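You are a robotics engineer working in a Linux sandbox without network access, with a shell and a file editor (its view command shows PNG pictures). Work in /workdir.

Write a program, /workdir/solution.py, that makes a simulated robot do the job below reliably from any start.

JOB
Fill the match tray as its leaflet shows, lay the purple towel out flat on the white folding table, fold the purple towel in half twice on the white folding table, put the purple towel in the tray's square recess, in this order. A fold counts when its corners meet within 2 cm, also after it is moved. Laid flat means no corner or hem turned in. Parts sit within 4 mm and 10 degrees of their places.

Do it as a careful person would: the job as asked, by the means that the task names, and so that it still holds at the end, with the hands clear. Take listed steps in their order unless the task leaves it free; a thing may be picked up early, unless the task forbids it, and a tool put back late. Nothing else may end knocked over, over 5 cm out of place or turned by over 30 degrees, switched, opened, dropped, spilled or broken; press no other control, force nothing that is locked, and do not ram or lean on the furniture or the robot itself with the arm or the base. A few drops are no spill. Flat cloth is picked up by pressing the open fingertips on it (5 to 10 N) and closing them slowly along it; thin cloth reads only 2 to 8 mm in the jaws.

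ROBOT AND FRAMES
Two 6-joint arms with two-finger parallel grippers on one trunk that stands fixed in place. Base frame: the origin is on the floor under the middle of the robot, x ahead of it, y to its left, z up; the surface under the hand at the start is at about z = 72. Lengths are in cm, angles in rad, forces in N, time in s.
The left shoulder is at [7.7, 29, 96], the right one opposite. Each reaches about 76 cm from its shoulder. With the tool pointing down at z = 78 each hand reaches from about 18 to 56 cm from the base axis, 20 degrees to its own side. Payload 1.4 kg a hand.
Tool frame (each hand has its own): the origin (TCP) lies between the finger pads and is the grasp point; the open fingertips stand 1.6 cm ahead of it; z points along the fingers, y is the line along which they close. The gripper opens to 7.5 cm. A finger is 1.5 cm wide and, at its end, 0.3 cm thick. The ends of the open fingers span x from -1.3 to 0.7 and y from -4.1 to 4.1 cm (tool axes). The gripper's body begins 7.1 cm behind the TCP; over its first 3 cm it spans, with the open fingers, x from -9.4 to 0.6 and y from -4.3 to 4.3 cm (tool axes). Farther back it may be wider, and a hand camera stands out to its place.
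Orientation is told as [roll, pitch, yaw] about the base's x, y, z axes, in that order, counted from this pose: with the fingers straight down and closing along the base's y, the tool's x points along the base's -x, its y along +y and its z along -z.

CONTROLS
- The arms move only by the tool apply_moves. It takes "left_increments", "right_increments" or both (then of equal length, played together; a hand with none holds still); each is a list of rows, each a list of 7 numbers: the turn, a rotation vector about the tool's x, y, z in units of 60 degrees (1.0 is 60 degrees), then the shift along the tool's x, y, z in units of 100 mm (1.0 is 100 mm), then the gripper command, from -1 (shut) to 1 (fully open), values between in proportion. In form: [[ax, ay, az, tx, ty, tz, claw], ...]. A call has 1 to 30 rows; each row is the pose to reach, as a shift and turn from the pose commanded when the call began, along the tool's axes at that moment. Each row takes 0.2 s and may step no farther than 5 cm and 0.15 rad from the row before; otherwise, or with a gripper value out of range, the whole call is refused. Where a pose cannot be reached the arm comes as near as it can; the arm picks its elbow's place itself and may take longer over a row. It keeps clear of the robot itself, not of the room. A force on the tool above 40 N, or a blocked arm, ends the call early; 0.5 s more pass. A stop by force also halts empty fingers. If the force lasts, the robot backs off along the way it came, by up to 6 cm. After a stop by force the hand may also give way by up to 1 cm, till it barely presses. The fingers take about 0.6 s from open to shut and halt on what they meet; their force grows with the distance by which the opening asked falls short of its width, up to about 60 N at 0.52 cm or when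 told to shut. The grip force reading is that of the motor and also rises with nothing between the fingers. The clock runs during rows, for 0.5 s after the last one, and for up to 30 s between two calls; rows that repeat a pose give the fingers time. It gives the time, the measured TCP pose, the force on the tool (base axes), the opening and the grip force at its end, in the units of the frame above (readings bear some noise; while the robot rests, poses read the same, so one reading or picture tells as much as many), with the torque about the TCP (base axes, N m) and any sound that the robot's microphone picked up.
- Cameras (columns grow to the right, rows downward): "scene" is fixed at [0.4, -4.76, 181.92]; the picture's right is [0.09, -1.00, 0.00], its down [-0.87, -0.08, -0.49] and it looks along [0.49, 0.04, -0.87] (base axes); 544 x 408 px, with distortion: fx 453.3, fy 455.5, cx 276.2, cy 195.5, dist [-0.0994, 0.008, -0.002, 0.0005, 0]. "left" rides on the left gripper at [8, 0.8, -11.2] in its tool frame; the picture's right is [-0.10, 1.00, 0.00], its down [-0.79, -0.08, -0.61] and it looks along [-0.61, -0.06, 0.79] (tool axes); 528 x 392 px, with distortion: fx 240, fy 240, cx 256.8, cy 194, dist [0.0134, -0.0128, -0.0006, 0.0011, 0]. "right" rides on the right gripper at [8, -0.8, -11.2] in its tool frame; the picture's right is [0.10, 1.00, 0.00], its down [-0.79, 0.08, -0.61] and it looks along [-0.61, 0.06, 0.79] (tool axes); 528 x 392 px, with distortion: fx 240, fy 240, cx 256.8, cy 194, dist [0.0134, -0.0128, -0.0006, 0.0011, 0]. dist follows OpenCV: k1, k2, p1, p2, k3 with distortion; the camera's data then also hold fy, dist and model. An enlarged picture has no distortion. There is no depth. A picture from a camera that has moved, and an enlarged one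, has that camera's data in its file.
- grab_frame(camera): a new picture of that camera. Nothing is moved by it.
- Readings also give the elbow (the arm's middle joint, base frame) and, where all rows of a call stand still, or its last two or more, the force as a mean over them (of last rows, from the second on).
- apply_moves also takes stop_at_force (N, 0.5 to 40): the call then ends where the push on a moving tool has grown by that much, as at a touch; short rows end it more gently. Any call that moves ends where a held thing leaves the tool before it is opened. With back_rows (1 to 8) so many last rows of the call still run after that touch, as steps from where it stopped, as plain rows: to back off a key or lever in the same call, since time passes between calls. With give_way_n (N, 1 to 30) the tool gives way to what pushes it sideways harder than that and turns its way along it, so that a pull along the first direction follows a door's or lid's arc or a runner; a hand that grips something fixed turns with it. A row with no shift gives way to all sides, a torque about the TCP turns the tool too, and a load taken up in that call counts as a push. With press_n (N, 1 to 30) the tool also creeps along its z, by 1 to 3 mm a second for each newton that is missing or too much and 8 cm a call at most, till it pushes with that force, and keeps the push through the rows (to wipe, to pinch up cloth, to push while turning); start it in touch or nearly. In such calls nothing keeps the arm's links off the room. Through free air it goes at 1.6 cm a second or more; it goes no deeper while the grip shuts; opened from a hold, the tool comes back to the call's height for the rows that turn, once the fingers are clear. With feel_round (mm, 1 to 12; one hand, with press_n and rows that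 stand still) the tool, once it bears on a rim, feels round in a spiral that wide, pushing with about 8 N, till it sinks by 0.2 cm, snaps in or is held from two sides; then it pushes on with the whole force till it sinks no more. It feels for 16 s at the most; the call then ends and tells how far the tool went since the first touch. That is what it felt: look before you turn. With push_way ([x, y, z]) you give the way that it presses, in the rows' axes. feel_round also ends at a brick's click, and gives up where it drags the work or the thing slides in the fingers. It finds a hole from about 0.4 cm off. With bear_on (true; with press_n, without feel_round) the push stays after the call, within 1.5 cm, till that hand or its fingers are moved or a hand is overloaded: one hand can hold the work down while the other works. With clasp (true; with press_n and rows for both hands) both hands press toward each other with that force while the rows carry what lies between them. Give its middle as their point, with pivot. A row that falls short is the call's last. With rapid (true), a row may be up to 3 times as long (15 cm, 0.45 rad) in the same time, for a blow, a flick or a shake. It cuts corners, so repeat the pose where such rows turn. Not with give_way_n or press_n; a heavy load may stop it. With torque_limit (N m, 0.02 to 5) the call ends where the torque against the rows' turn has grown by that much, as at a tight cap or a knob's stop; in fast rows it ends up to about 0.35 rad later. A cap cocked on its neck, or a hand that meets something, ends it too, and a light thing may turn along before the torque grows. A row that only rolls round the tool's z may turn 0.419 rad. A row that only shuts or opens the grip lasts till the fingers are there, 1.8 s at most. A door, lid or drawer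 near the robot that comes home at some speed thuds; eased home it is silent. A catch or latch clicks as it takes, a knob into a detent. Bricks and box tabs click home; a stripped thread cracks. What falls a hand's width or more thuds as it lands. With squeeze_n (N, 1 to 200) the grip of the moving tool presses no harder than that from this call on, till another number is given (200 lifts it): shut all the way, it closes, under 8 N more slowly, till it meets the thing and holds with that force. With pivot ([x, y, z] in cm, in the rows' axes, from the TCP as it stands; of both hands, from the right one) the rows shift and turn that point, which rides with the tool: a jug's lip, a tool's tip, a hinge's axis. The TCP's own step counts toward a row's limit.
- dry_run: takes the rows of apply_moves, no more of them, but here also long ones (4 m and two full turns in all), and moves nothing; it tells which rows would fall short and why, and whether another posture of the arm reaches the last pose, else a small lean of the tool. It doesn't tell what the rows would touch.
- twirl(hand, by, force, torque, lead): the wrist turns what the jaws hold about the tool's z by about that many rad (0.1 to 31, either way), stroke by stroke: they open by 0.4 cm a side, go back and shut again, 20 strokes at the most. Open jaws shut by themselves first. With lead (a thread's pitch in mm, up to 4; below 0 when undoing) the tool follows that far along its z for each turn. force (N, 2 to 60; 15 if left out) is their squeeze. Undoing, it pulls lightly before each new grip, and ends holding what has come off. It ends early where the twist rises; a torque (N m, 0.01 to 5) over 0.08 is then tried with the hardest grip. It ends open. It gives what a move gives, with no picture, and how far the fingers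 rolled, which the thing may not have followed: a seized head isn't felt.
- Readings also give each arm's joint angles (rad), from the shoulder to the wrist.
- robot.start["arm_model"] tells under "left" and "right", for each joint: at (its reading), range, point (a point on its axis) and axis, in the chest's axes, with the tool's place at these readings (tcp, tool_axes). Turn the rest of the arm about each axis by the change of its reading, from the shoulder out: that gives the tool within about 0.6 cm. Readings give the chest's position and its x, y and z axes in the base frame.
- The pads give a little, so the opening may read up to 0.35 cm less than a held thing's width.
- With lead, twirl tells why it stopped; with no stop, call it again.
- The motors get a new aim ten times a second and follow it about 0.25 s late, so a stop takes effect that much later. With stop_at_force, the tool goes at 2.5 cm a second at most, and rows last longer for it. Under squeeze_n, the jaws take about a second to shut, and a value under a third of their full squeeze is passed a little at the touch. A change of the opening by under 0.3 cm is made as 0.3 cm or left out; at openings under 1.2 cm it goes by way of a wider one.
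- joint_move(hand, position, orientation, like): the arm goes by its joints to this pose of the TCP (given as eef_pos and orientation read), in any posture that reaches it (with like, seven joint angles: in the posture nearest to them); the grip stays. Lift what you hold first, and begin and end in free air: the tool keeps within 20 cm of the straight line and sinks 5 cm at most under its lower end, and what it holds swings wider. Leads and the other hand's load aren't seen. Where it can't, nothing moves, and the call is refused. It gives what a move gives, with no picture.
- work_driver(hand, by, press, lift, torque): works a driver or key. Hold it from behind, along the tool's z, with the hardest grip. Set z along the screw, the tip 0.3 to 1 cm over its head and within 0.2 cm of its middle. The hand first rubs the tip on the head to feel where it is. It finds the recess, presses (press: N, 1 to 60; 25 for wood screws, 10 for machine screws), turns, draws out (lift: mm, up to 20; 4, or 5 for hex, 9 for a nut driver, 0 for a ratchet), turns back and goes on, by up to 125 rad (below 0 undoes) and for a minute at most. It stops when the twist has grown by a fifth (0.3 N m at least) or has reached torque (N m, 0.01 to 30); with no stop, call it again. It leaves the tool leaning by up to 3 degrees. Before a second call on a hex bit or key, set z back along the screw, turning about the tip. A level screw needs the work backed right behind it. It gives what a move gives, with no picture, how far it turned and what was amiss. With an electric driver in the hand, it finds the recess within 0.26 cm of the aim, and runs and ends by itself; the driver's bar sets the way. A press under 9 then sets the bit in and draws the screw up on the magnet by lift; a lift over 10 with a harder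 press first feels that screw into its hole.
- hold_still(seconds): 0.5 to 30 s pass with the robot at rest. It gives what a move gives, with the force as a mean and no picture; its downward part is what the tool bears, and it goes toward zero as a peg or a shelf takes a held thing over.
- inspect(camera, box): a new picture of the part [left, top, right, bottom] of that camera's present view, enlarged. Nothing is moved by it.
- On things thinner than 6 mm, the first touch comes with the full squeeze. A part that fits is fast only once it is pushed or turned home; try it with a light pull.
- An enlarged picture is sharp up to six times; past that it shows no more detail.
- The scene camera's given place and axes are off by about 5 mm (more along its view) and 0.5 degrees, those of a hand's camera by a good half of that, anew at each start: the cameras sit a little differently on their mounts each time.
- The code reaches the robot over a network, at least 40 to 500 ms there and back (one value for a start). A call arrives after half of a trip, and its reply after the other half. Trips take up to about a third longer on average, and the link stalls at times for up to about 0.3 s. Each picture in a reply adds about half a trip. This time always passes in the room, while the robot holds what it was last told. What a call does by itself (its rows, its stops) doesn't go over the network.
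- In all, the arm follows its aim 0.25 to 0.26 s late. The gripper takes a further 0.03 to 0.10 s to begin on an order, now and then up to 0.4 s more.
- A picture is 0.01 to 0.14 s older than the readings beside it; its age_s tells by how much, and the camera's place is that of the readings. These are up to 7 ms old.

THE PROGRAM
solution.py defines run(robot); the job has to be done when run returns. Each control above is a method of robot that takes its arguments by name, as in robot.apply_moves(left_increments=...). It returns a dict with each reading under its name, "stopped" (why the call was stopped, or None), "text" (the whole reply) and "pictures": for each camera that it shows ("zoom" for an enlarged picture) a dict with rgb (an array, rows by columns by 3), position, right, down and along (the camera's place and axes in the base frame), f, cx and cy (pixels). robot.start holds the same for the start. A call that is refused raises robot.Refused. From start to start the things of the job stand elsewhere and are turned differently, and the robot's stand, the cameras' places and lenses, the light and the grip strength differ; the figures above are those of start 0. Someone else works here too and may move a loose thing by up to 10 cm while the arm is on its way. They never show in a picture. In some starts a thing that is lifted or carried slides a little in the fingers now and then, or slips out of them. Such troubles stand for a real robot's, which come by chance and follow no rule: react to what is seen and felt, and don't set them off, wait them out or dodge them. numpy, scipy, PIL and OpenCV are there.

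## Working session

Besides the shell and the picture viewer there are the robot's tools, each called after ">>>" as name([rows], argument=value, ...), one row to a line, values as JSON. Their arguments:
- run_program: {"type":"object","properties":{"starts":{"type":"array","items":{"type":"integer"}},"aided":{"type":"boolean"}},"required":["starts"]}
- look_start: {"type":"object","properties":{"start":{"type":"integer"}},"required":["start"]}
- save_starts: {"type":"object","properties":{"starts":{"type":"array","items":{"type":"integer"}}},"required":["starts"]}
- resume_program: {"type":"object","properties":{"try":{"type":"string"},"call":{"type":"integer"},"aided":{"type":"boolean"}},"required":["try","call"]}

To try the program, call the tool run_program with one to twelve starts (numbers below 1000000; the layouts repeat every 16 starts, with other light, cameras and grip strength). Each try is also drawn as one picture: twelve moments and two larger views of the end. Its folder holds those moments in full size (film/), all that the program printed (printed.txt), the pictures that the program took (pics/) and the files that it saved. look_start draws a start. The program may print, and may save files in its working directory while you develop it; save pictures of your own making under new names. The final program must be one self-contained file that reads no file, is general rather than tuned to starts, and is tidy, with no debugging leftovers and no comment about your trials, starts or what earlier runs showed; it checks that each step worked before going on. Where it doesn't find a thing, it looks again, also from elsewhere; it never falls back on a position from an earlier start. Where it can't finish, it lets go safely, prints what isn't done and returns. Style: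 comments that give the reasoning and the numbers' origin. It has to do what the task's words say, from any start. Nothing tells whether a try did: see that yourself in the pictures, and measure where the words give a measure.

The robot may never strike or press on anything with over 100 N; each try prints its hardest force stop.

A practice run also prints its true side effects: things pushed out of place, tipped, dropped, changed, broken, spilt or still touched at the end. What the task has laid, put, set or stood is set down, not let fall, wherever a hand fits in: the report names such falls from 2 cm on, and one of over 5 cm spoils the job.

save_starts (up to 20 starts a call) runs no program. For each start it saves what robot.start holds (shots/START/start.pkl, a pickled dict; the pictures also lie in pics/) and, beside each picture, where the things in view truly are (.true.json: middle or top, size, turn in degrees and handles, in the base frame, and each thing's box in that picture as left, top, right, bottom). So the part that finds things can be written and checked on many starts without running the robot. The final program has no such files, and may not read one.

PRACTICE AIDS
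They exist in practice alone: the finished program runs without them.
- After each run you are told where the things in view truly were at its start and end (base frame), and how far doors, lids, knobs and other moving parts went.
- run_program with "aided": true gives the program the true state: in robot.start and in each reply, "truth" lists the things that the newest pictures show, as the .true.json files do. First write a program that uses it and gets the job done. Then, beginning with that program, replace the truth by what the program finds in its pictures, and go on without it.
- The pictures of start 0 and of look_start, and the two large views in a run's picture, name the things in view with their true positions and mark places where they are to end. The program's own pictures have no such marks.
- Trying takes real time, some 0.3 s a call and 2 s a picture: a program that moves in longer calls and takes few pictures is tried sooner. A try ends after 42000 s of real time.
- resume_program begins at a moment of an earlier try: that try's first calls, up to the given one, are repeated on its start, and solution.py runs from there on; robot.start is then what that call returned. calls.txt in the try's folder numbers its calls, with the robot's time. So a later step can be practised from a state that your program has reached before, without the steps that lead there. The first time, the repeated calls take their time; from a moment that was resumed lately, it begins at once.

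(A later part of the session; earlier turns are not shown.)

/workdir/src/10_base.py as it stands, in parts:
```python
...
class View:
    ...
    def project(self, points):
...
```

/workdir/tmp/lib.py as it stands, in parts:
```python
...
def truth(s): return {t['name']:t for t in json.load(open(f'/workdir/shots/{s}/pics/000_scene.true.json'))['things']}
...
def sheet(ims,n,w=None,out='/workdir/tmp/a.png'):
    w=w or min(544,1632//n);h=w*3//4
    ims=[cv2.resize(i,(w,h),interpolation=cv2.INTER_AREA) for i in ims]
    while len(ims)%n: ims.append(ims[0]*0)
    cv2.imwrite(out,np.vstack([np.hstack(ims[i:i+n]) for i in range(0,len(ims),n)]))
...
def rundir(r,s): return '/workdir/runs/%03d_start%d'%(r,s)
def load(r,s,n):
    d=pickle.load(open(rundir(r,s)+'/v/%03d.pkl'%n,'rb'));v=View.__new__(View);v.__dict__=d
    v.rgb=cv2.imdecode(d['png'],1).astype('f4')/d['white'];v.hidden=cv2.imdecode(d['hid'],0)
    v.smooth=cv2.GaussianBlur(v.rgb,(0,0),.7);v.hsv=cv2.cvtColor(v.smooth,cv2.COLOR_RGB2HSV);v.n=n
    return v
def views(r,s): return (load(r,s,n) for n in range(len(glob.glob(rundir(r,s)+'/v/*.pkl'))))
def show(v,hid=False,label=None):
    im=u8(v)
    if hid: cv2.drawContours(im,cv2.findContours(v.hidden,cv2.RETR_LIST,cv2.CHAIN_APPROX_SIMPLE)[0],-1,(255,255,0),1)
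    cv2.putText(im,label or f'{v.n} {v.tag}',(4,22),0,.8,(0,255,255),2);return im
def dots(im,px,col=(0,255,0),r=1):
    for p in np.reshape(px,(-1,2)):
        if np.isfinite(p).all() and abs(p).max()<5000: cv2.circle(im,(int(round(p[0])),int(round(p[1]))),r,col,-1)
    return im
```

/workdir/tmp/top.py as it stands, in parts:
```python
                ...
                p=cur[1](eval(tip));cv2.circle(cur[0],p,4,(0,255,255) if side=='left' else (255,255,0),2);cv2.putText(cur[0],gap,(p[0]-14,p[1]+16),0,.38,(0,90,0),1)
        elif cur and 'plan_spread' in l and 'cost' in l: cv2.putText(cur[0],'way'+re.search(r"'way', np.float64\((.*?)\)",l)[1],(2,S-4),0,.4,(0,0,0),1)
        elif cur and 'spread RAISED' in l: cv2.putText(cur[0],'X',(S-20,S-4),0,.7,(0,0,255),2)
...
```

```bash
cd /workdir; grep -vE "outline|found_by|release" runs/025_start10/dev.txt | sed 's/array//g; s/np.float64//g' | cut -c1-210; python3 - <<'EOF'
exec(open('/workdir/tmp/lib.py').read())
ims=[show(v) for v in views(25,10) if v.tag in('scooped','found_by')]
sheet(ims,4)
EOF
```

```text
[ 590.0 2148 p2] see folds 2 True [0.36, 0.33, 0.26, 0.26] 
      TRUE open 0.27 top 75.9 [[27.1, 22.1, 74.7], [26.6, 23.4, 73.2], [27.5, 23.4, 72.7], [26.8, 22.6, 72.7]] maxH 1.39 max3 2.42
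[ 590.0 2150 p3] RES start PACKET [0.3 -0.5 2.4] [-0.2 0.8 0.9] [0.7 0.8 0.4] [0.0 0.0 0.4] maxH 1.39 max3 2.42 mid [32.8 16.8 73.2]
[ 600.8 2179 p4]        low inner 1.06 z 3.99 outer -1.19 z 0.82 gap 3.89 F [-1.4 -0.2  1.5]
[ 602.2 2187 p4]        down inner 0.86 z 3.40 outer -1.34 z 0.24 gap 3.85 F [-0.7 -1.2  5.3]
[ 604.3 2199 p4]        in inner 2.09 z 3.43 outer -0.14 z 0.27 gap 3.87 F [-1.2 -5.1  6.5]
[ 604.3 2204 p5] RES    in PACKET [0.3 -0.5 2.4] [-0.2 0.8 0.9] [0.7 0.8 0.4] [0.0 0.0 0.4] maxH 1.39 max3 2.42 mid [32.8 16.8 73.2]
[ 607.5 2237 p5]        shut inner 2.69 z 1.04 outer 2.20 z 0.33 gap 0.86 F [-0.07 -2.05  5.46]
[ 607.5 2242 p6] RES    shut PACKET [0.3 -0.4 2.4] [-0.3 0.8 0.9] [0.7 0.9 0.4] [0.0 0.0 0.4] maxH 1.36 max3 2.42
[ 613.3 2311 p6] follow 22 [('r', ([33.1 ,  9.42, 73.77]), 'off', ([0.18, 0.34, 0.47]), 0.77)]
[ 616.7 2340 p7] RES cycle roll 55 b 2.8 carry 30 gap 0.77 PACKET [0.2 -0.4 2.4] [-0.3 0.9 0.8] [0.7 0.8 0.4] [0.0 0.0 0.4] maxH 1.39 max3 2.39 mid [32.4 13.9 73.2]
[ 621.3 2349 p8]        low inner 1.23 z 4.08 outer -1.12 z 0.76 gap 4.07 F [-0.9 -0.8  0.2]
[ 622.7 2352 p8]        down inner 1.09 z 3.56 outer -1.24 z 0.25 gap 4.05 F [-0.4  0.7  4. ]
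[ 624.7 2357 p8]        in inner 2.09 z 3.61 outer -0.25 z 0.28 gap 4.07 F [-0.5 -5.6  5.8]
[ 624.7 2360 p9] RES    in PACKET [0.2 -0.4 2.4] [-0.3 0.9 0.8] [0.7 0.8 0.4] [0.0 0.0 0.4] maxH 1.39 max3 2.39 mid [32.4 13.9 73.2]
[ 628.1 2384 p9]        shut inner 2.74 z 1.04 outer 2.24 z 0.32 gap 0.88 F [-0.71 -2.47  4.88]
[ 628.1 2389 p10] RES    shut PACKET [0.1 -0.5 2.4] [-0.4 0.8 0.8] [0.6 0.8 0.4] [0.0 0.0 0.4] maxH 1.39 max3 2.44
[ 634.5 2450 p10] follow 22 [('r', ([32.86,  6.51, 73.54]), 'off', ([0.13, 0.25, 0.24]), 0.81)]
[ 638.0 2493 p11] RES cycle roll 55 b 2.8 carry 0 gap 0.81 PACKET [-0.0 -0.4 2.4] [-0.3 1.0 0.8] [0.7 0.9 0.4] [0.0 0.0 0.4] maxH 1.48 max3 2.49 mid [32.1 11.3 73.2]
[ 642.1 2504 p12]        low inner 2.20 z 4.30 outer -1.14 z 0.97 gap 4.71 F [-0.4 -1.   0.9]
[ 643.6 2508 p12]        down inner 2.07 z 3.50 outer -1.26 z 0.20 gap 4.69 F [-0.8 -1.8  5.3]
[ 645.6 2514 p12]        in inner 2.22 z 3.55 outer -1.13 z 0.23 gap 4.71 F [-0.9 -5.1  6.2]
[ 645.6 2516 p13] RES    in PACKET [-0.0 -0.4 2.4] [-0.3 1.0 0.8] [0.7 0.9 0.4] [0.0 0.0 0.4] maxH 1.48 max3 2.49 mid [32.1 11.3 73.2]
[ 647.6 2522 p13] STOPPED stopped in row 4 (right hand): the force on the tool passed its limit at 40 N (the readings are from after the stop); the commanded pose is now the measured one
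[ 647.6 2522 p13] PLAY STOP stopped in row 4 (right hand): the force on the tool passed its limit at 40 N (the readings are from after the stop); the commanded pose is now the measured one [('right', ([32.56,  
[ 647.6 2522 p13]        shut inner 1.74 z 2.66 outer -0.61 z 0.34 gap 3.30 F [ 0.3  0.2 -0.4]
[ 647.6 2524 p14] RES    shut PACKET [-0.0 -0.4 2.4] [-0.3 1.0 0.8] [0.7 0.9 0.4] [0.0 0.0 0.4] maxH 1.48 max3 2.49
[ 653.3 2576 p14] follow 22 [('r', ([32.68,  3.95, 73.61]), 'off', ([0.34, 0.26, 0.31]), 0.33)]
[ 656.9 2609 p15] RES cycle roll 45 b 2.4 carry 0 gap 0.33 PACKET [-0.1 -0.5 2.3] [-0.3 1.0 0.7] [0.7 0.8 0.4] [0.0 0.0 0.3] maxH 1.53 max3 2.44 mid [31.8  8.1 73.2]
[ 661.3 2622 p15]       nudge down [-0.23  0.02  1.69] [0.2 1.1 1.7]
[ 663.1 2641 p15]       nudge slid [-0.08  1.55  1.62] [-1.6 -2.6  1.3]
[ 664.5 2651 p16] RES nudge inside 8.0 depth 1.7 slide 2.0 PACKET [-0.2 -0.5 2.3] [-0.3 1.0 0.7] [0.7 0.8 0.4] [0.0 0.0 0.3] maxH 1.58 max3 2.47 mid [31.9  9.5 73.2]
[ 672.3 2666 p17]        low inner 0.87 z 4.04 outer -1.27 z 0.79 gap 3.89 F [ 0.1 -0.7  1.2]
[ 673.7 2669 p17]        down inner 0.89 z 3.53 outer -1.20 z 0.27 gap 3.87 F [-0.3 -0.8  5.7]
[ 675.7 2676 p17]        in inner 3.02 z 3.53 outer 0.90 z 0.30 gap 3.87 F [-0.5 -9.7  8.4]
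[ 675.7 2679 p18] RES    in PACKET [-0.2 -0.5 2.3] [-0.3 1.0 0.7] [0.7 0.8 0.4] [0.0 0.0 0.3] maxH 1.58 max3 2.47 mid [31.9  9.6 73.2]
[ 679.0 2705 p18]        shut inner 3.94 z 1.20 outer 3.48 z 0.48 gap 0.86 F [-0.03 -1.9   5.35]
[ 679.0 2709 p19] RES    shut PACKET [-0.9 -1.3 2.4] [-1.0 0.2 0.7] [-0.8 -0.8 0.4] [0.0 0.0 0.3] maxH 1.61 max3 2.65
[ 684.7 2766 p19] follow 22 [('r', ([32.18,  2.19, 73.65]), 'off', ([0.09, 0.17, 0.35]), 0.81)]
[ 688.3 2812 p20] RES cycle roll 57 b 3.8 carry 15 gap 0.81 PACKET [-0.1 -0.6 2.3] [-0.2 1.1 0.7] [0.8 0.9 0.4] [0.0 0.0 0.4] maxH 1.75 max3 2.58 mid [31.4  6.4 73.2]
```

View /workdir/tmp/a.png

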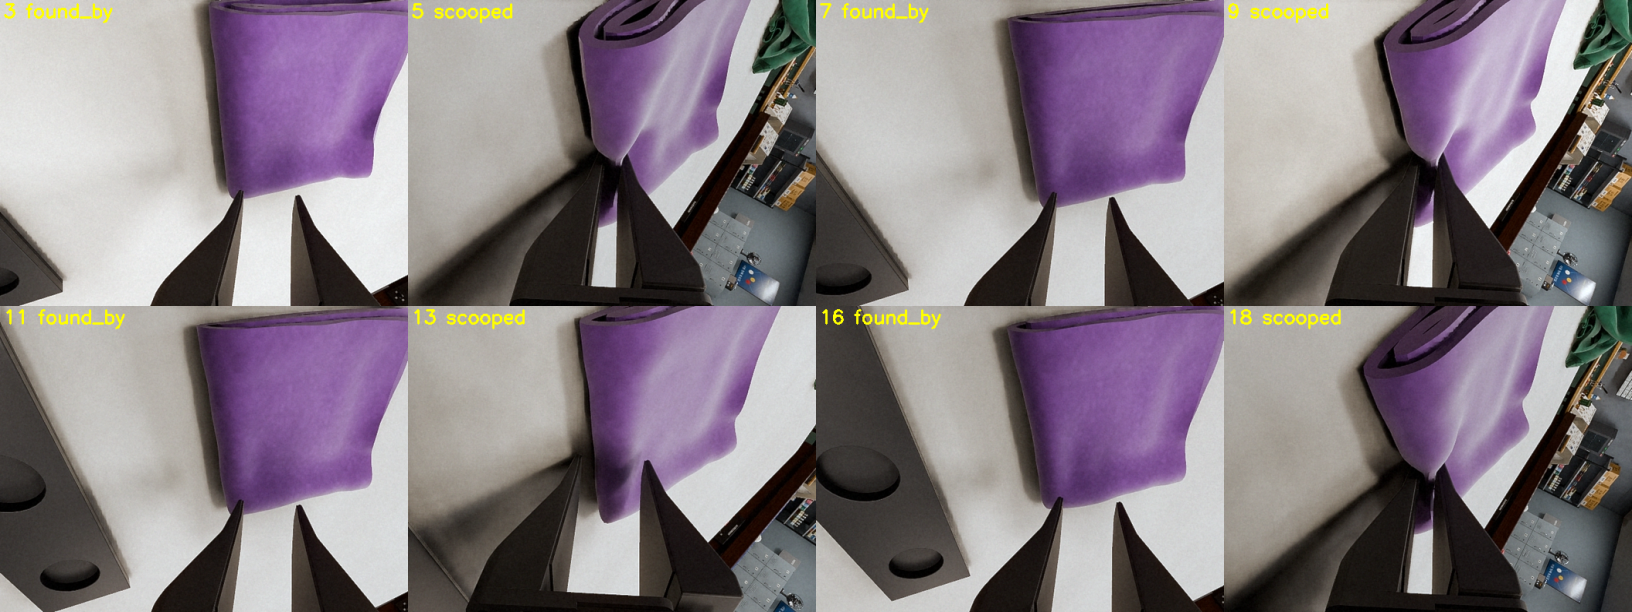

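```bash
cd /workdir; grep -E "found_by|pinch|follow|PLAY STOP" runs/024_start103/dev.txt | sed 's/array//g; s/np.float64//g' | cut -c1-250 | grep -E "p6[1-7]\]|p7[3-9]\]" | head -32; grep -E "found_by.*None" runs/024_start*/dev.txt | cut -c1-150; python3 - <<'EOF'
exec(open('/workdir/tmp/lib.py').read())
ims=[]
def add(s,ns):
    for n in ns:
        v=load(24,s,n);im=show(v,True,label=f'{s}/{v.n} {v.tag}')
        for k,c in enumerate(v.truth['purple towel']['own_corners']): dots(im,v.project(np.array(c)),(0,255,0),3)
        ims.append(im)
add(96,[83,85,87,89,91,93]);add(97,[81,82,110,114]);add(103,[61,73]);add(107,[63]);add(99,[80,81,91])
sheet(ims,4)
EOF
```

```text
[ 360.3 1235 p62] found_by left [58.55  9.96 72.  ] [0.42 0.06 0.  ] to true [-0.67  0.27  0.8 ]
[ 360.3 1237 p63] found_by right [46.75  0.06 72.  ] [-0.9   1.08  0.  ] to true [ 2.56 -5.64  0.3 ]
[ 362.1 1254 p63]        pinch l inner 2.05 z 1.95 outer -0.11 z 1.92 gap 3.37 F [-0.5 -0.1  0.2]
[ 362.1 1254 p63]        pinch r inner 2.75 z 1.74 outer -0.40 z 1.75 gap 3.20 F [-0.4  0.4  0.2]
[ 365.3 1320 p63]        pinch l inner 1.81 z 0.74 outer -0.35 z 0.71 gap 3.37 F [ 1.2 -0.7  1.1]
[ 365.3 1320 p63]        pinch r inner 2.62 z 0.91 outer -0.53 z 0.92 gap 3.20 F [-1.  -0.7  1.4]
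[ 367.2 1358 p63]        pinch l inner 1.63 z 0.05 outer -0.47 z 0.05 gap 3.26 F [-1.2  1.2  8.4]
[ 367.2 1358 p63]        pinch r inner 2.63 z 0.40 outer -0.52 z 0.39 gap 3.20 F [-2.7 -1.7 11.9]
[ 369.6 1394 p63]        pinch l inner 1.17 z 0.10 outer 1.17 z 0.10 gap 0.00 F [-3.68  1.25  8.53]
[ 369.6 1394 p63]        pinch r inner 2.27 z 0.33 outer 1.77 z 0.34 gap 0.51 F [-3.17 -1.33 10.04]
[ 369.6 1394 p63] pinch [('left', (-90, 41), 'gap', 0.0, 'tip', ([57.74,  7.46, 72.1 ]), 'bite', ([-0.43, -2.5 ,  0.  ])), ('right', (50, 31), 'gap', 0.51, 'tip', ([47.56, -0.06, 72.33]), 'bite', ([ 2.04, -1.79,  0.  ]))]
[ 371.2 1423 p63] follow RAISED Mishap()
[ 466.9 1800 p74] found_by left [40.85 27.73 72.  ] [0.03 0.17 0.  ] to true [0.13 0.2  0.8 ]
[ 466.9 1801 p75] found_by right [50.03 14.76 72.  ] [0.64 0.45 0.  ] to true [ 2.23 -9.51  0.6 ]
[ 468.6 1805 p75]        pinch l inner 1.68 z 1.68 outer -0.41 z 1.69 gap 3.26 F [-0.2 -0.3  0.8]
[ 468.6 1805 p75]        pinch r inner 2.08 z 1.93 outer -0.46 z 1.94 gap 3.33 F [-0.2  0.6  0.2]
[ 470.9 1814 p75]        pinch l inner 1.72 z 0.63 outer -0.38 z 0.64 gap 3.26 F [-0.9 -1.2  0.1]
[ 470.9 1814 p75]        pinch r inner 2.30 z 0.53 outer -0.24 z 0.51 gap 3.33 F [-1.1 -1.   2.4]
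[ 472.3 1826 p75]        pinch l inner 1.91 z 0.05 outer -0.17 z 0.06 gap 3.26 F [0.1 0.5 7.5]
[ 472.3 1826 p75]        pinch r inner 2.24 z 0.18 outer -0.32 z 0.14 gap 3.33 F [ 0.8 -1.3 10.9]
[ 474.7 1850 p75]        pinch l inner 1.15 z 0.18 outer 1.15 z 0.18 gap 0.00 F [ 2.6  -1.18  5.59]
[ 474.7 1850 p75]        pinch r inner 1.41 z 0.29 outer 1.22 z 0.29 gap 0.24 F [2.85 0.56 7.72]
[ 474.7 1850 p75] pinch [('left', (75, 10), 'gap', 0.0, 'tip', ([41.59, 24.9 , 72.18]), 'bite', ([-0.3 , -2.89,  0.  ])), ('right', (85, 41), 'gap', 0.24, 'tip', ([48.64, 15.8 , 72.29]), 'bite', ([-2.85,  0.16,  0.  ]))]
[ 476.6 1869 p75] PLAY STOP stopped in row 5 (left hand): the held thing left the tool; the commanded pose is now the measured one [('left', ([41.76, 25.26, 77.04]), ([42.01, 25.03, 78.74])), ('right', ([48.44, 15.07, 76.73]), ([48.17, 15.31, 78.66])
[ 476.6 1869 p75] follow RAISED Mishap()
runs/024_start97/dev.txt:[ 551.2 2247 p82] found_by left [53.13 27.61 72.  ] None to true None
runs/024_start97/dev.txt:[ 551.2 2249 p83] found_by right [27.49 25.03 72.  ] None to true None
runs/024_start97/dev.txt:[ 737.0 3238 p111] found_by right [28.06 13.86 72.  ] None to true None
runs/024_start97/dev.txt:[ 757.7 3290 p115] found_by right [28.08 13.86 72.  ] None to true None
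runs/024_start99/dev.txt:[ 726.3 2973 p82] found_by right [52.98 13.51 72.  ] None to true None
```

View /workdir/tmp/a.png

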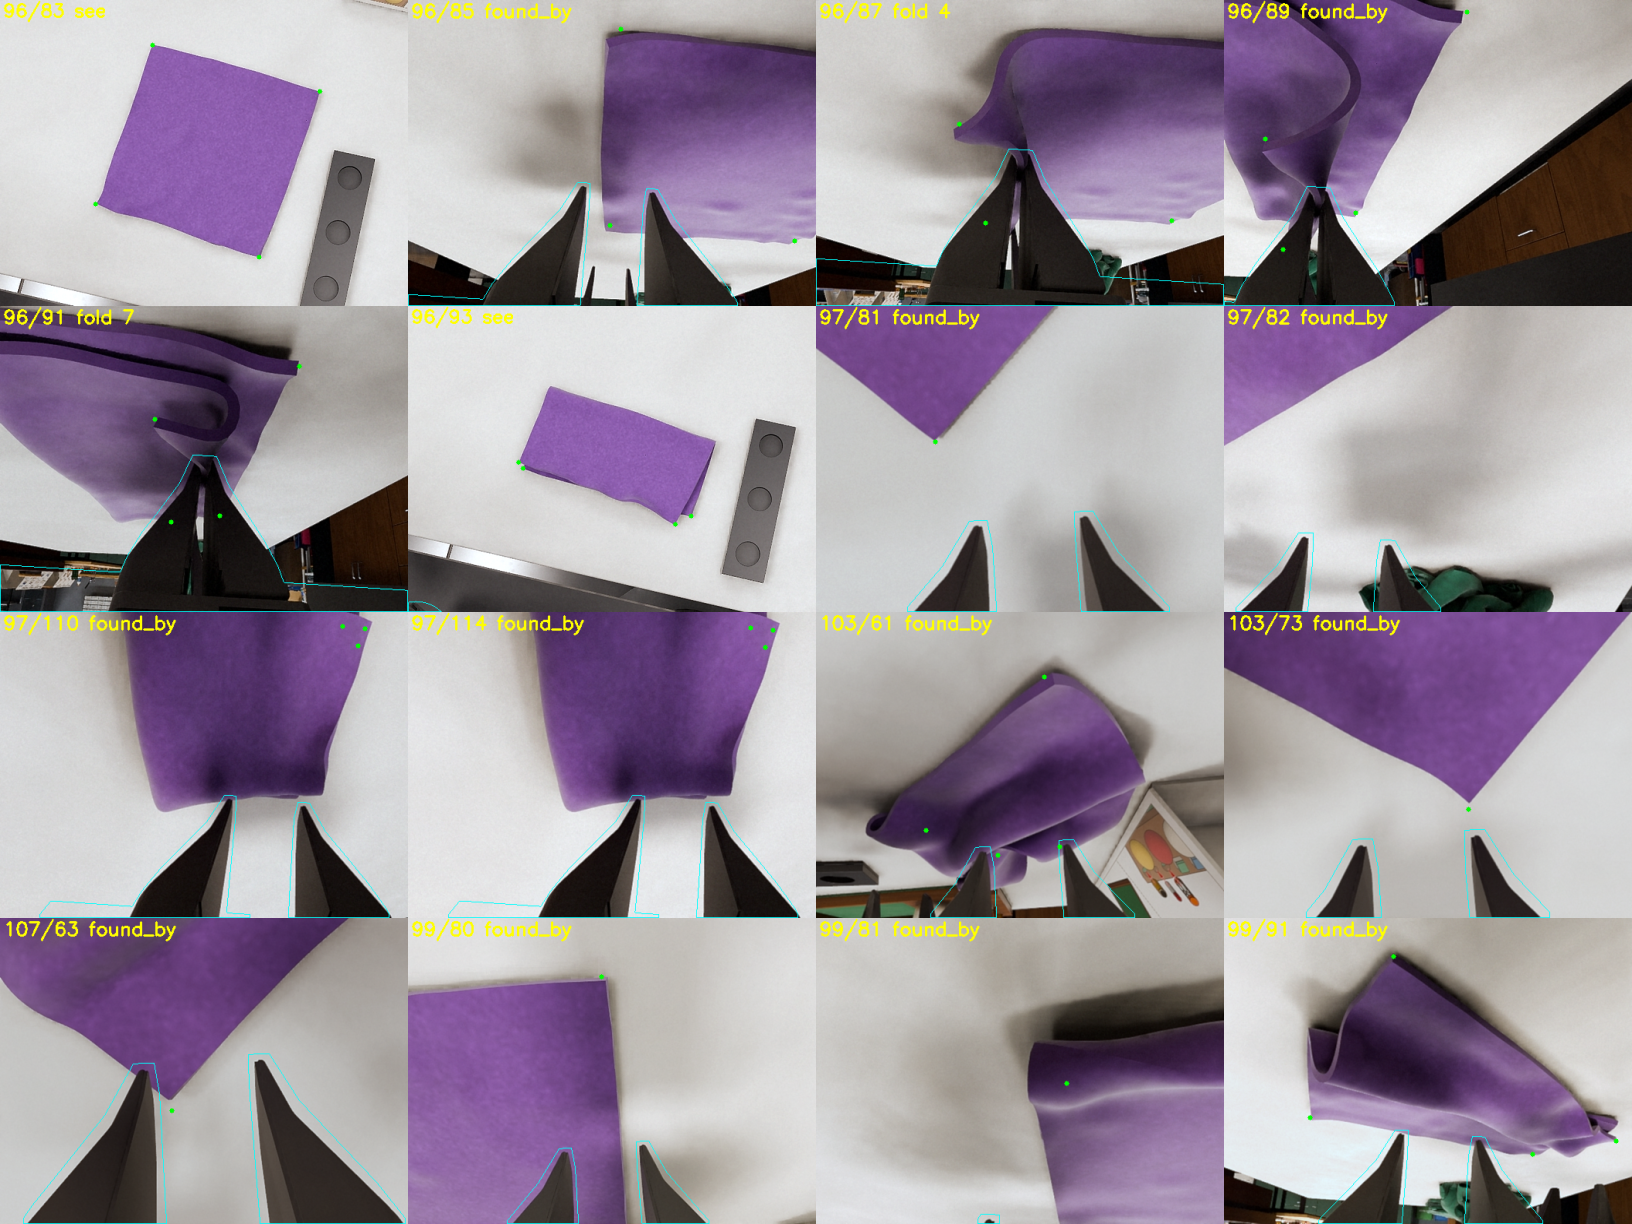

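```bash
cd /workdir; grep -E "adjust|outline|] see" runs/024_start97/dev.txt | sed 's/array//g; s/np.float64//g' | cut -c1-260 | tail -22; python3 - <<'EOF'
exec(open('/workdir/tmp/lib.py').read())
ims=[]
def add(s,ns):
    for n in ns:
        v=load(24,s,n);im=show(v,True,label=f'{s}/{v.n} {v.tag} {v.cam}')
        for k,c in enumerate(v.truth['purple towel']['own_corners']): dots(im,v.project(np.array(c)),(0,255,0),3)
        ims.append(im)
add(97,[78,79,80,91,102,107,108,109])
sheet(ims,4)
EOF
```

```text
[ 423.7 1735 p70] see folds None False [0.56, 0.41, 0.39, 0.32] 
[ 431.3 1757 p72]    outline area 482 seen 1.00 miss 3.71 wavy 2.72 False err False
[ 439.8 1780 p73]    outline area 484 seen 0.90 miss 3.89 wavy 1.21 False err False
[ 451.5 1809 p74]    outline area 477 seen 0.97 miss 3.59 wavy 1.85 False err False
[ 451.5 1809 p74] see folds None False [0.29, 0.21, 0.15, 0.15] 
[ 507.4 2124 p79]    outline area 596 seen 1.00 miss 3.59 wavy 1.93 False err False
[ 515.4 2146 p80]    outline area 572 seen 0.91 miss 7.53 wavy 1.31 False err False
[ 527.3 2178 p81]    outline area 582 seen 0.89 miss 2.12 wavy 1.30 False err False
[ 527.3 2178 p81] see folds None False [1.11, 1.1, 0.89, 0.86] 
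[ 568.5 2295 p85]    outline area 596 seen 1.00 miss 3.60 wavy 1.93 False err False
[ 573.9 2308 p86]    outline area 572 seen 0.91 miss 8.07 wavy 1.34 False err False
[ 585.8 2335 p87]    outline area 584 seen 0.91 miss 2.38 wavy 1.53 False err False
[ 585.8 2335 p87] see folds None False [0.96, 0.87, 0.48, 0.43] 
[ 641.1 2671 p92]    outline area 671 seen 1.00 miss 1.08 wavy 0.09 (([25.79, 25.85]), ([26.13, 26.03])) err [2.56 3.58 3.62 2.69]
[ 641.1 2671 p92] see folds None True [1.06, 0.71, 0.52, 0.44] 
[ 687.8 2975 p102]    outline area 339 seen 1.00 miss 18.29 wavy 3.20 False err False
[ 696.0 2997 p103]    outline area 322 seen 1.00 miss 1.05 wavy 0.32 (([12.43, 12.62]), ([25.73, 25.92])) err [11.28 11.85  0.71  1.53]
[ 696.0 2997 p103] see folds 1 True [0.56, 0.43, 0.32, 0.21] 
[ 726.1 3214 p109]    outline area 157 seen 1.00 miss 0.94 wavy 0.35 (([13.32, 12.41]), ([13.07, 11.6 ])) err [ 8.04 14.88 12.29  2.73]
[ 726.1 3214 p109] see folds 2 True [0.26, 0.19, 0.13, 0.13] 
[ 746.8 3263 p113]    outline area 157 seen 1.00 miss 0.97 wavy 0.35 (([13.36, 12.41]), ([13.07, 11.6 ])) err [ 8.04 14.89 12.29  2.75]
[ 746.8 3263 p113] see folds 2 True [0.2, 0.18, 0.15, 0.15] 
```

View /workdir/tmp/a.png

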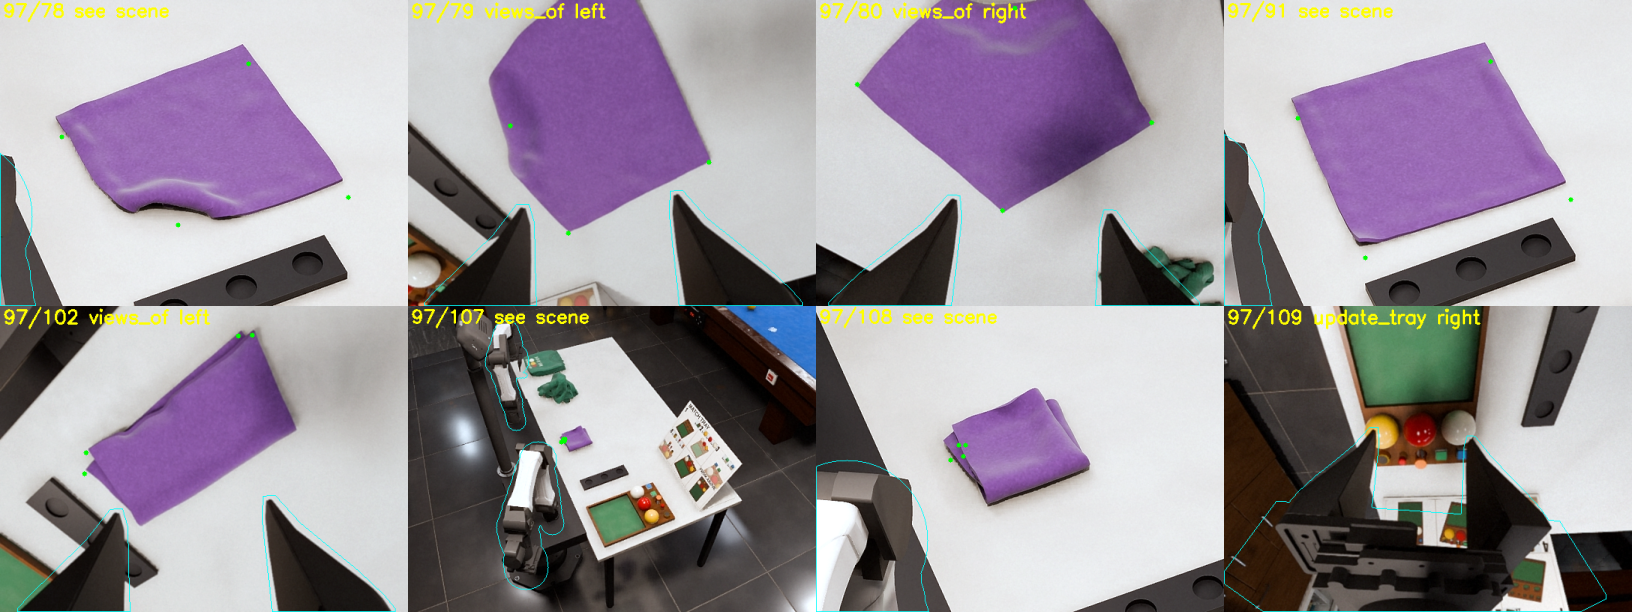

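```bash
cd /workdir; sed -n '/^def fingertips/,$p' src/30_tray.py; head -24 runs/024_start97/dev.txt | sed 's/array//g; s/np.float64//g' | cut -c1-220
```

```text
def fingertips(rig, arm):
    """Where the two open fingertips are in their hand's picture; None unless both stand against something plain."""
    p, R, _ = arm.pose
    apexes = [APEX * [1, sign, 1] + [0, sign * arm.gap / 2, 0] for sign in (-1, 1)]
    view = arm.camera(np.zeros(3), np.eye(3), rig.look(arm, [p + R @ apex for apex in apexes], 1.6))
    value, pixels = view.hsv[..., 2], []
    grid = np.stack(np.meshgrid(*map(np.arange, view.size)), -1)
    for apex in apexes:
        expected, scale = view.project(apex), view.scale(apex)
        ahead = unit(view.project(apex + [0.05, 0, 0.1]) - expected)
        near = np.linalg.norm(grid - expected, axis=-1) < 1.4 * scale
        dark, bright = np.percentile(value[near], [4, 60])
        finger = (near & (value < (dark + bright) / 2)).astype(np.uint8)
        contours = cv2.findContours(finger, cv2.RETR_EXTERNAL, cv2.CHAIN_APPROX_NONE)[0]
        if bright - dark < 0.2 or not contours:
            return None
        contour = max(contours, key=cv2.contourArea)[:, 0].astype(float)
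        reach = contour @ ahead
        tip = contour[reach > reach.max() - 0.06 * scale].mean(0)
        tip += ahead * (reach.max() + 0.5 - tip @ ahead)
        # A true tip is a wedge of about 100 degrees with nothing else dark around it.
        around = np.linalg.norm(grid - tip, axis=-1) < 0.5 * scale
        if norm(tip - expected) > 1.1 * scale or not 0.23 < finger[around].mean() < 0.34:
            return None
        pixels.append(tip)
    # A shift of the camera moves both tips alike.
    apart = np.diff(pixels - view.project(apexes), axis=0)[0] / view.scale(apexes[0])
    return (view, np.array(apexes), np.array(pixels)) if abs(apart[0]) < 0.55 and abs(apart[1]) < 0.2 else None


def measure_fingertips(rig, arm, chart, room):
    """Holds the open fingers over the barest stretches of table until their tips have been measured."""
    options = []
    for turn, reach, tilt in itertools.product(range(-70, 71, 10), range(34, 66, 4), (0, 20)):
        target = at(SHOULDER[arm.side] + reach * toward(turn * DEG), TABLE)
        p, R = vantage(arm, target, turn * DEG, tilt * DEG, 29 + tilt / 2, 30 * DEG)
        if arm.slack(p, R) > 0.1 and p[0] > 27:
            behind = [target + k * (8 + tilt / 8) * R[:, 1] for k in (-1, 1)]
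            options.append((min(sample(room, chart.pixels(behind)).min(), 8) - 0.02 * reach, p, R))
    options.sort(key=lambda option: -option[0])
    for _, p, R in options[:12:3]:
        rig.go(arm, p, R, OPEN)
        tips = fingertips(rig, arm)
        if tips:
            return tips
    return None


def tray_postures(rig, arm, tray):
    """Safe tool poses that show the tray, near ones first, and as unlike each other as may be."""
    target = tray.point(2, 0)
    radial = heading(target - SHOULDER[arm.side])
    poses = []
    for distance in 29, 36, 44, 52, 60:
        for turn, tilt in itertools.product((0, -25, 25, -55, 55), (0, 12, 24, 36, 45)):
            p, R = vantage(arm, target, radial + turn * DEG, tilt * DEG, distance)
            if (85 < p[2] < 99 and arm.slack(p, R) > 0.12 and (p + R @ arm.eye)[2] > 93 and p[0] > 24
                    and tray.local(p)[0] < 12):
                poses.append((p, R))
        if len(poses) >= 10:
            break
    postures = np.array([arm.joints(*pose)[0] * [2, 2, 2, 1, 1, 0.6] for pose in poses])
    order = [0] if poses else []
    while len(order) < min(len(poses), 7):
        order.append(int(np.linalg.norm(postures[:, None] - postures[order], axis=-1).min(1).argmax()))
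    return [poses[i] for i in order]


def calibrate(rig):
    """Finds the joints' offsets, the three cameras' true places and the tray, all from pictures of the tray.

    The readings are off by up to 6 degrees, but nearly all of that is one constant for each joint.
    """
    left, right = rig.arms.values()
    tray = Tray.spot(rig.look())
    rig.park(left, right, clear=tray and tray.corners())
    overview = rig.look()
    tray = (Tray.spot(overview) or tray or search_with_hand(rig, right, Tray.spot)
            or search_with_hand(rig, left, Tray.spot))
    if tray is None:
        raise Trouble('the tray was not found')
    scene = rig.look(None, tray.corners(), 4.0)
    fitted, scene_quality = tray.fit(scene, 0.01, 0.7, WIDE)
    if scene_quality > 0.4:
        tray = tray.as_seen(scene, fitted)
    tips, sights = {}, []
    for arm in left, right:
        tips[arm] = measure_fingertips(rig, arm, *bare_table(overview))
        count = 0
        for p, R in tray_postures(rig, arm, tray):
            rig.go(arm, p, R)
            view = rig.look(arm, tray.corners(), 4.0)
            rough = Tray.spot(view, tray)
            if rough:
                fitted, quality = rough.fit(view, 0.08, 2.0, WIDE)
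                if quality > 0.5:
                    sights.append((arm, arm.read, rough.local(fitted.c), rough.axes.T @ fitted.R))
                    count += 1
            if count == 3:
                break
        if count < 2:
            raise Trouble(f'the {arm.side} camera could not measure the tray')
    tray = adjust(rig, tray, sights, tips)
    fitted, quality = tray.fit(scene, 0.01, 0.7, WIDE)
    if quality > 0.4:
        rig.scene.c, rig.scene.R = fitted.c, fitted.R
    return tray


def adjust(rig, tray, sights, tips):
    """Solves for the tray's pose and, for each arm, its joint offsets, its camera's place and the TCP's error."""
    arms = list(rig.arms.values())
    first = np.array([*tray.centre[:2], tray.yaw] + [0.0] * 30)
    # How far each may be off, as the task describes them: degrees at the wrist, yet only millimetres at the TCP.
    spread = np.array([0.9, 0.9, 0.009] + 2 * ([0.007] * 3 + [0.032] * 3 + [0.3] * 3 + [0.005] * 3 + [0.1] * 3))

    def unpack(x):
        copies = {arm: copy.copy(arm) for arm in arms}
        for (arm, other), own in zip(copies.items(), x[3:].reshape(2, 15)):
            other.eye, other.eye_axes = arm.eye + own[6:9], rot(own[9:12]) @ arm.eye_axes
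            other.trim(SAG + own[:6], own[12:])
        return Tray(*x[:3]), copies

    def misfit(x):
        tray, copies = unpack(x)
        errors = []
        for arm, read, place, axes in sights:
            p, R = copies[arm].pose_at(read)
            eye, eye_axes = p + R @ copies[arm].eye, R @ copies[arm].eye_axes
            sight = (TRAY_TOP * UP - place) @ axes
            # The joints' play leaves 1.2 mm and 0.25 degrees unexplained; a far, slanting view tells less.
            far = max(1.0, (norm(sight) / 30) ** 2)
            errors += [(eye + eye_axes @ sight - tray.point(0, 0)) / (0.12 + 0.002 * norm(sight) * far),
                       rotvec(tray.axes @ axes @ eye_axes.T) / (0.0045 * far)]
        for arm in arms:
            if tips[arm]:
                view, apexes, pixels = tips[arm]
                view = copies[arm].camera(np.zeros(3), np.eye(3), view)
                errors.append((view.project(apexes) - pixels).ravel() / view.scale(apexes[0]) / 0.015)
        errors = np.concatenate(errors)
        return np.r_[(x - first) / spread, errors / (1 + (errors / 3) ** 2) ** 0.25]     # outliers count for less

    tray, copies = unpack(least_squares(misfit, first, x_scale=spread).x)
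    for arm, other in copies.items():
        arm.offset, arm.shift, arm.eye, arm.eye_axes = other.offset, other.shift, other.eye, other.eye_axes
    return tray


def search_with_hand(rig, arm, find):
    """Sweeps a hand's camera over the table until find(view) gives something."""
    result = None
    for turn in 0, 35, 70:
        yaw = (turn - 10) * DEG * (-1 if arm.side == 'left' else 1)
        rig.go(arm, at(SHOULDER[arm.side] + 38 * toward(yaw), 97.0), attitude(yaw, 15 * DEG))
        result = find(rig.look(arm))
        if result:
            break
    return result
[   5.4   21 p3] fit q 1.0 dc [ 0.02  1.98 -0.47] dR [-0.59  0.04 -0.08]
[  13.9   46 p4] fingertips left [-0.12 -0.23 -0.33 -0.23]
[  18.9   63 p5] fit q 0.98 dc [1.21 0.16 0.29] dR [ 0.38  1.41 -1.22]
[  21.3   71 p6] fit q 0.853 dc [1.92 0.19 0.3 ] dR [ 0.42  1.13 -1.49]
[  23.6   77 p7] fit q 0.863 dc [0.85 2.39 0.1 ] dR [-0.84  0.65 -1.08]
[  36.1  112 p8] fingertips right [ 0.06  0.21 -0.08  0.25]
[  38.0  118 p9] fit q 1.0 dc [0.57 0.31 0.41] dR [ 0.46  1.22 -1.74]
[  40.3  127 p10] fit q 0.994 dc [ 0.77 -0.35  0.26] dR [ 1.35  1.39 -1.52]
[  43.5  139 p11] fit q 0.989 dc [ 1.24 -0.46  0.35] dR [ 1.23  1.15 -1.77]
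[  43.5  139 p11] adjust tray [ 39.48 -34.92   0.  ] 0.21 (([ 0.22,  1.2 ,  0.47,  0.62, -1.62,  0.49]), ([ 2.83,  0.33, -0.16]), ([  8.1 ,   0.96, -11.52])) (([-0.05,  1.44,  0.57,  0.38,  0.93,  1.85]), ([ 2.75, -0.39,
[  43.5  139 p11] fit q 0.232 dc [ 0.75  0.9  -0.99] dR [-0.09  0.15  0.29]
[  49.4  160 p13] search [('white ball', (0.72), 2.2), ('red ball', (0.93), 3.0), ('yellow ball', (0.93), 3.0), ('blue chalk', (0.93), 2.9), ('green chalk', (0.8), 2.4), ('timer', (0.93), 2.4), ('pick', (0.83), 2.5), ('s
[  49.4  160 p13] plan white ball cost 0.518 right take yaw/tilt 45.0 22.0 seat put 0.21 8.0
[  60.8  197 p14] close_look False [41.98  8.87 75.  ] vs truth [-0.12  0.07 -0.1 ]
[  60.8  197 p14] take_part None gap 7.49
[  60.8  198 p14] plan white ball cost 0.376 right take yaw/tilt 45.0 15.0 seat put 0.21 8.0
[  62.4  204 p15]    pfit white ball q 1.0 d [ 0.    0.   -0.02]
[  62.4  206 p16]    pfit white ball q 1.0 d [-0.    0.04 -0.06]
[  62.4  206 p16] close_look True [42.16  8.67 75.02] vs truth [ 0.06 -0.13 -0.08]
[  70.0  229 p16] take_part [-0.31 -0.    0.6 ] gap 6.08
[  73.8  246 p17] fit q 0.995 dc [0.03 0.15 0.04] dR [-0.04  0.26  0.15]
[  78.8  268 p18] fit q 1.0 dc [ 0.15  0.03 -0.02] dR [-0.15  0.23 -0.13]
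[  78.8  268 p18]    pfit white ball q 0.75 d [ 0.04  0.02 -0.05]
[  78.8  268 p18] check_seated True true off [ 0.    0.   -0.05] 7
```

```bash
cd /workdir; sed -n '1,/^def bare_table/p' src/30_tray.py; python3 - <<'EOF'
exec(open('/workdir/tmp/lib.py').read())
import re
for s in 96,97,99,101,103,104,105,106,107,108,110,111:
    L=open(rundir(24,s)+'/dev.txt').read()
    print(s,re.findall(r'p\d+\] fit (q [\d.]+ dc \[.*?\] dR \[.*?\])',L)[:1],re.findall(r'wavy [\d.]+ \(.*err (\[.*\])',L)[:1])
EOF
```

```text
# -------------------------------------------------------------------------------------------------- edge fitting

def search_edges(view, outline, reach, contrast):
    """Looks for a model's edges in a picture, up to reach (cm) across each of them.

    outline holds points, their tangents and the directions that lead out of the thing. contrast(inner, outer, deep)
    rates a step between two colours, given the pixels a little farther inside as well. Returns which points were
    found, their pixels and the edges' normals in the picture.
    """
    points, tangents, outward = outline
    pixels = view.project(points)
    normals = (view.project(points + 0.02 * tangents) - pixels)[:, ::-1] * [1, -1]
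    normals *= np.sign(((view.project(points + 0.02 * outward) - pixels) * normals).sum(1, keepdims=True))
    normals /= np.maximum(np.linalg.norm(normals, axis=1, keepdims=True), 1e-9)
    span = max(reach * view.scale(points.mean(0)), 2.5)
    steps = np.linspace(-span, span, 2 * min(int(span * 3), 40) + 1)
    line = pixels[:, None] + normals[:, None] * steps[None, :, None]
    half = normals[:, None] * max(0.8, span / 30)
    strength = contrast(sample(view.smooth, line - half), sample(view.smooth, line + half), line - 3 * half)
    strength *= view.shows(line) & (sample(view.hidden, line) == 0)
    best = np.clip(strength.argmax(1), 1, len(steps) - 2)
    a, b, c = (strength[np.arange(len(points)), best + k] for k in (-1, 0, 1))
    found = (b > 0.04) & (b >= np.maximum(a, c)) & (np.minimum(a, c) > 0) & (sample(view.hidden, pixels) == 0)
    shift = steps[best] + (steps[1] - steps[0]) * (c - a) / (2 * np.maximum(2 * b - a - c, 1e-6))
    return found, pixels + normals * shift[:, None], normals


def fit_edges(model, guess, spread, reaches, contrast):
    """Fits model(x) -> (view, outline) to the picture's edges; spread tells how far x may be from its guess.

    Returns x, and the share of the outline's points in sight that lie on an edge.
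    """
    x = guess = np.array(guess, float)
    for reach in reaches:
        view, outline = model(x)
        found, pixels, normals = search_edges(view, outline, reach, contrast)
        scale = view.scale(outline[0].mean(0))
        grain = max(0.5, 0.015 * scale)     # how well one edge point is known, in pixels

        def misfit(x):
            view, outline = model(x)
            return np.r_[((view.project(outline[0]) - pixels) * normals).sum(1)[found] / grain, (x - guess) / spread]

        def loss(z):
            # Edge points that are far off are outliers and lose their weight; the guess keeps its pull.
            k = np.r_[np.full(found.sum(), max(1.0, reach * scale / 6 / grain) ** 2), np.full(len(x), 1e6)]
            return np.array([k * np.log1p(z / k), 1 / (1 + z / k), np.zeros(len(z))])

        result = least_squares(misfit, x, loss=loss, x_scale=spread, max_nfev=12)
        x = result.x
    view, outline = model(x)
    pixels = view.project(outline[0])
    in_sight = (view.shows(pixels) & (sample(view.hidden, pixels) == 0)).sum()
    return x, (abs(result.fun[:-len(x)]) < 2.5).sum() / max(in_sight, min(0.3 * len(pixels), 36))


def ring(centre, radius, count):
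    """The outline of a level circle."""
    outward = np.array([toward(2 * math.pi * (i + 0.5) / count) for i in range(count)])
    return np.array([centre + radius * outward, np.cross(UP, outward), outward])


def oblong(centre, half, step, yaw=0.0):
    """The outline of a level rectangle, without its very corners."""
    sides = []
    for i in range(4):
        out, along = toward(yaw + i * math.pi / 2), toward(yaw + (i + 1) * math.pi / 2)
        length = half[1 - i % 2]
        shares = np.linspace(-1, 1, max(4, round(2 * length / step))) * (length - min(0.4, 0.25 * length))
        sides += [[centre + half[i % 2] * out + share * along, along, out] for share in shares]
    return np.array(sides).transpose(1, 0, 2)


# ----------------------------------------------------------------------------------------------------- the tray
# In the tray's own axes u runs along it toward the pockets and v to the left. The measures were taken from enlarged
# pictures. Each hole is (u, v, radius or half width, square or not), named after what the leaflet puts in it.

TRAY_HALF, TRAY_TOP, TRAY_FLOOR = (16.8, 10.6), TABLE + 1.8, TABLE + 0.4
RECESS_U, RECESS_HALF = -6.5, (9.5, 9.8)
HOLES = {'white ball': (6.8, 7.0, 2.2, False), 'red ball': (6.8, 0.0, 2.2, False),
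         'yellow ball': (6.8, -7.0, 2.2, False), 'blue chalk': (13.8, 8.5, 1.3, True),
         'green chalk': (13.8, 4.1, 1.3, True), 'timer': (13.8, -0.2, 1.3, False), 'pick': (13.8, -4.1, 0.9, False),
         'shaper': (13.8, -8.3, 1.5, False)}


def tray_outline():
    """All edges of the tray's top in its own axes, and which of them are the outer ones."""
    inner = [oblong(at((RECESS_U, 0), TRAY_TOP), RECESS_HALF, 0.7)]
    for u, v, size, square in HOLES.values():
        centre = at((u, v), TRAY_TOP)
        inner.append(oblong(centre, (size, size), 0.4) if square else ring(centre, size, 24))
    inner = np.concatenate(inner, 1) * np.array([1, 1, -1])[:, None, None]
    edges = np.concatenate([inner, oblong(at((0, 0), TRAY_TOP), TRAY_HALF, 0.7)], 1)
    return edges, np.arange(edges.shape[1]) >= inner.shape[1]


def woodiness(view):
    return view.tint(24, 13, 0.33, 0.16)


def purple(view):
    return view.tint(282, 30, 0.17, 0.1)


class Tray:
    EDGES, OUTER = tray_outline()

    def __init__(self, x, y, yaw):
        self.centre, self.yaw, self.axes = np.array([x, y, 0.0]), yaw, rot([0, 0, yaw])

    def point(self, u, v, z=TRAY_TOP):
        return self.centre + self.axes @ [u, v, z]

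    def local(self, points):
        return (np.asarray(points) - self.centre) @ self.axes

    def corners(self):
        return np.array([self.point(i * TRAY_HALF[0], j * TRAY_HALF[1]) for i in (-1, 1) for j in (-1, 1)])

    @staticmethod
    def spot(view, near=None):
        """The tray's rough pose, by laying its pattern of wood and felt over the picture at every turn; or None."""
        cell = 0.5
        chart = Chart(near.centre - 38, near.centre + 38, cell) if near else Chart((-10, -90), (110, 90), cell)
        seen = 1 - view.hidden.astype(np.float32)
        layers = [chart.draw(view, seen * layer, TRAY_TOP) for layer in (
            woodiness(view), view.tint(131, 24, 0.2, 0.1), ramp(view.hsv[..., 2], 0.5, 0.6) * (view.hsv[..., 1] < 0.15))]
        grid = Chart((-22, -22), (22.01, 22.01), cell).xy

        def match(yaw):
            u, v = np.moveaxis(grid @ rot([0, 0, yaw])[:2, :2], -1, 0)
            outside = np.maximum(abs(u) - TRAY_HALF[0], abs(v) - TRAY_HALF[1])
            felt = (abs(u - RECESS_U) < RECESS_HALF[0]) & (abs(v) < RECESS_HALF[1])
            for hole in HOLES.values():
                felt |= np.hypot(u - hole[0], v - hole[1]) < hole[2]
            body, rim = outside < 0, (outside > 0) & (outside < 2)
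            wood = body & ~felt
            patterns = wood - 0.5 * felt - 0.5 * rim, 1.0 * felt - wood - 0.5 * rim, 0.3 * rim - body
            brown, green, white = (cv2.filter2D(layer, -1, np.float32(pattern) * cell ** 2, borderType=cv2.BORDER_CONSTANT)
                                   for layer, pattern in zip(layers, patterns))
            # Green alone may be a shirt, so it counts only as far as there is wood with it.
            _, best, _, pixel = cv2.minMaxLoc(brown + np.minimum(green, 3 * brown) + white)
            return best, *chart.places(pixel), yaw

        best = max(map(match, near.yaw + np.arange(-5, 6) * 8 * DEG if near else np.arange(45) * 8 * DEG))
        best = max(map(match, best[3] + np.arange(-3, 4) * 1.5 * DEG))
        return Tray(*best[1:]) if best[0] > 150 else None      # the whole tray has 712 cm2

    def fit(self, view, turn, shift, reaches):
        """The view with its camera moved so that the tray, where it is taken to be, meets its edges in the picture.

        turn and shift tell how far the camera may be off. Also returns how much of the outline fits.
        """
        edges = self.EDGES @ self.axes.T
        edges[0] += self.centre
        # Where the tray's outer wall shows, its top edge is wood against wood.
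        used = ~(self.OUTER & (((view.c - edges[0]) * edges[2]).sum(1) > -1))
        edges, outer, wood = edges[:, used], self.OUTER[used, None], view.tint(18, 26, 0.13, 0.1)    # glare pales it

        def contrast(inner, beyond, deep):
            # Wood is redder than felt and shadow, and far less blue than the table.
            return np.where(outer, (beyond - inner)[..., 2], (inner - beyond)[..., 0]) * (sample(wood, deep) > 0.5)

        change, quality = fit_edges(lambda x: (view.moved(x), edges), np.zeros(6), np.repeat([turn, shift], 3),
                                    reaches, contrast)
        return view.moved(change), quality

    def as_seen(self, view, fitted):
        """Where the tray is if the camera is at view's place, given the view fitted to this tray."""
        turn = view.R @ fitted.R.T
        middle = view.c + turn @ (self.point(0, 0) - fitted.c)
        return Tray(middle[0], middle[1], heading(turn @ self.axes[:, 0]))


# -------------------------------------------------------------------------------------------------- calibration

APEX = np.array([0.68, 0.13, 1.53])     # the point of a fingertip that stands out in its hand's picture (y past the pad)
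WIDE = (1.3, 0.9, 0.5, 0.3, 0.15)       # search reaches (cm) after a rough guess


def vantage(arm, target, yaw, tilt, distance, off_axis=17 * DEG):
    """The tool pose that shows a point from that far away; by default where the fingers leave the picture free."""
    R = attitude(yaw, tilt)
    return target - R @ (distance * np.array([-math.sin(off_axis), 0, math.cos(off_axis)]) + arm.eye), R


def bare_table(*views, towel_too=False):
96 ['q 0.916 dc [ 0.85  0.27 -0.61] dR [-0.09  0.19 -0.02]'] ['[0.39 0.3  0.24 0.26]']
97 ['q 1.0 dc [ 0.02  1.98 -0.47] dR [-0.59  0.04 -0.08]'] ['[2.56 3.58 3.62 2.69]']
99 ['q 0.963 dc [0.11 0.68 0.29] dR [-0.11  0.14  0.27]'] []
101 ['q 0.976 dc [-0.3   1.14 -0.33] dR [-0.55 -0.13  0.18]'] []
103 ['q 0.958 dc [ 1.17 -0.09 -0.47] dR [ 0.1   0.46 -0.01]'] ['[0.56 0.47 0.08 0.11]']
104 ['q 0.992 dc [ 0.14 -0.67  0.44] dR [-0.04  0.15  0.13]'] []
105 ['q 1.0 dc [ 0.41  0.33 -0.02] dR [-0.04  0.08 -0.26]'] ['[0.42 0.44 0.16 0.04]']
106 ['q 0.976 dc [-0.07  0.14 -1.27] dR [-0.08 -0.17 -0.07]'] ['[0.14 0.3  0.1  0.28]']
107 ['q 1.0 dc [ 0.85 -0.34 -0.37] dR [ 0.33  0.12 -0.56]'] ['[1.31 0.23 0.5  4.12]']
108 ['q 0.989 dc [-1.1   0.61 -0.17] dR [-0.01 -0.59 -0.21]'] []
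110 ['q 0.945 dc [1.37 1.11 0.19] dR [-0.27  0.61 -0.37]'] ['[1.85 1.87 1.97 2.02]']
111 ['q 1.0 dc [ 0.22  1.7  -0.27] dR [-0.56  0.1  -0.06]'] ['[0.43 5.71 8.42 0.47]']
```

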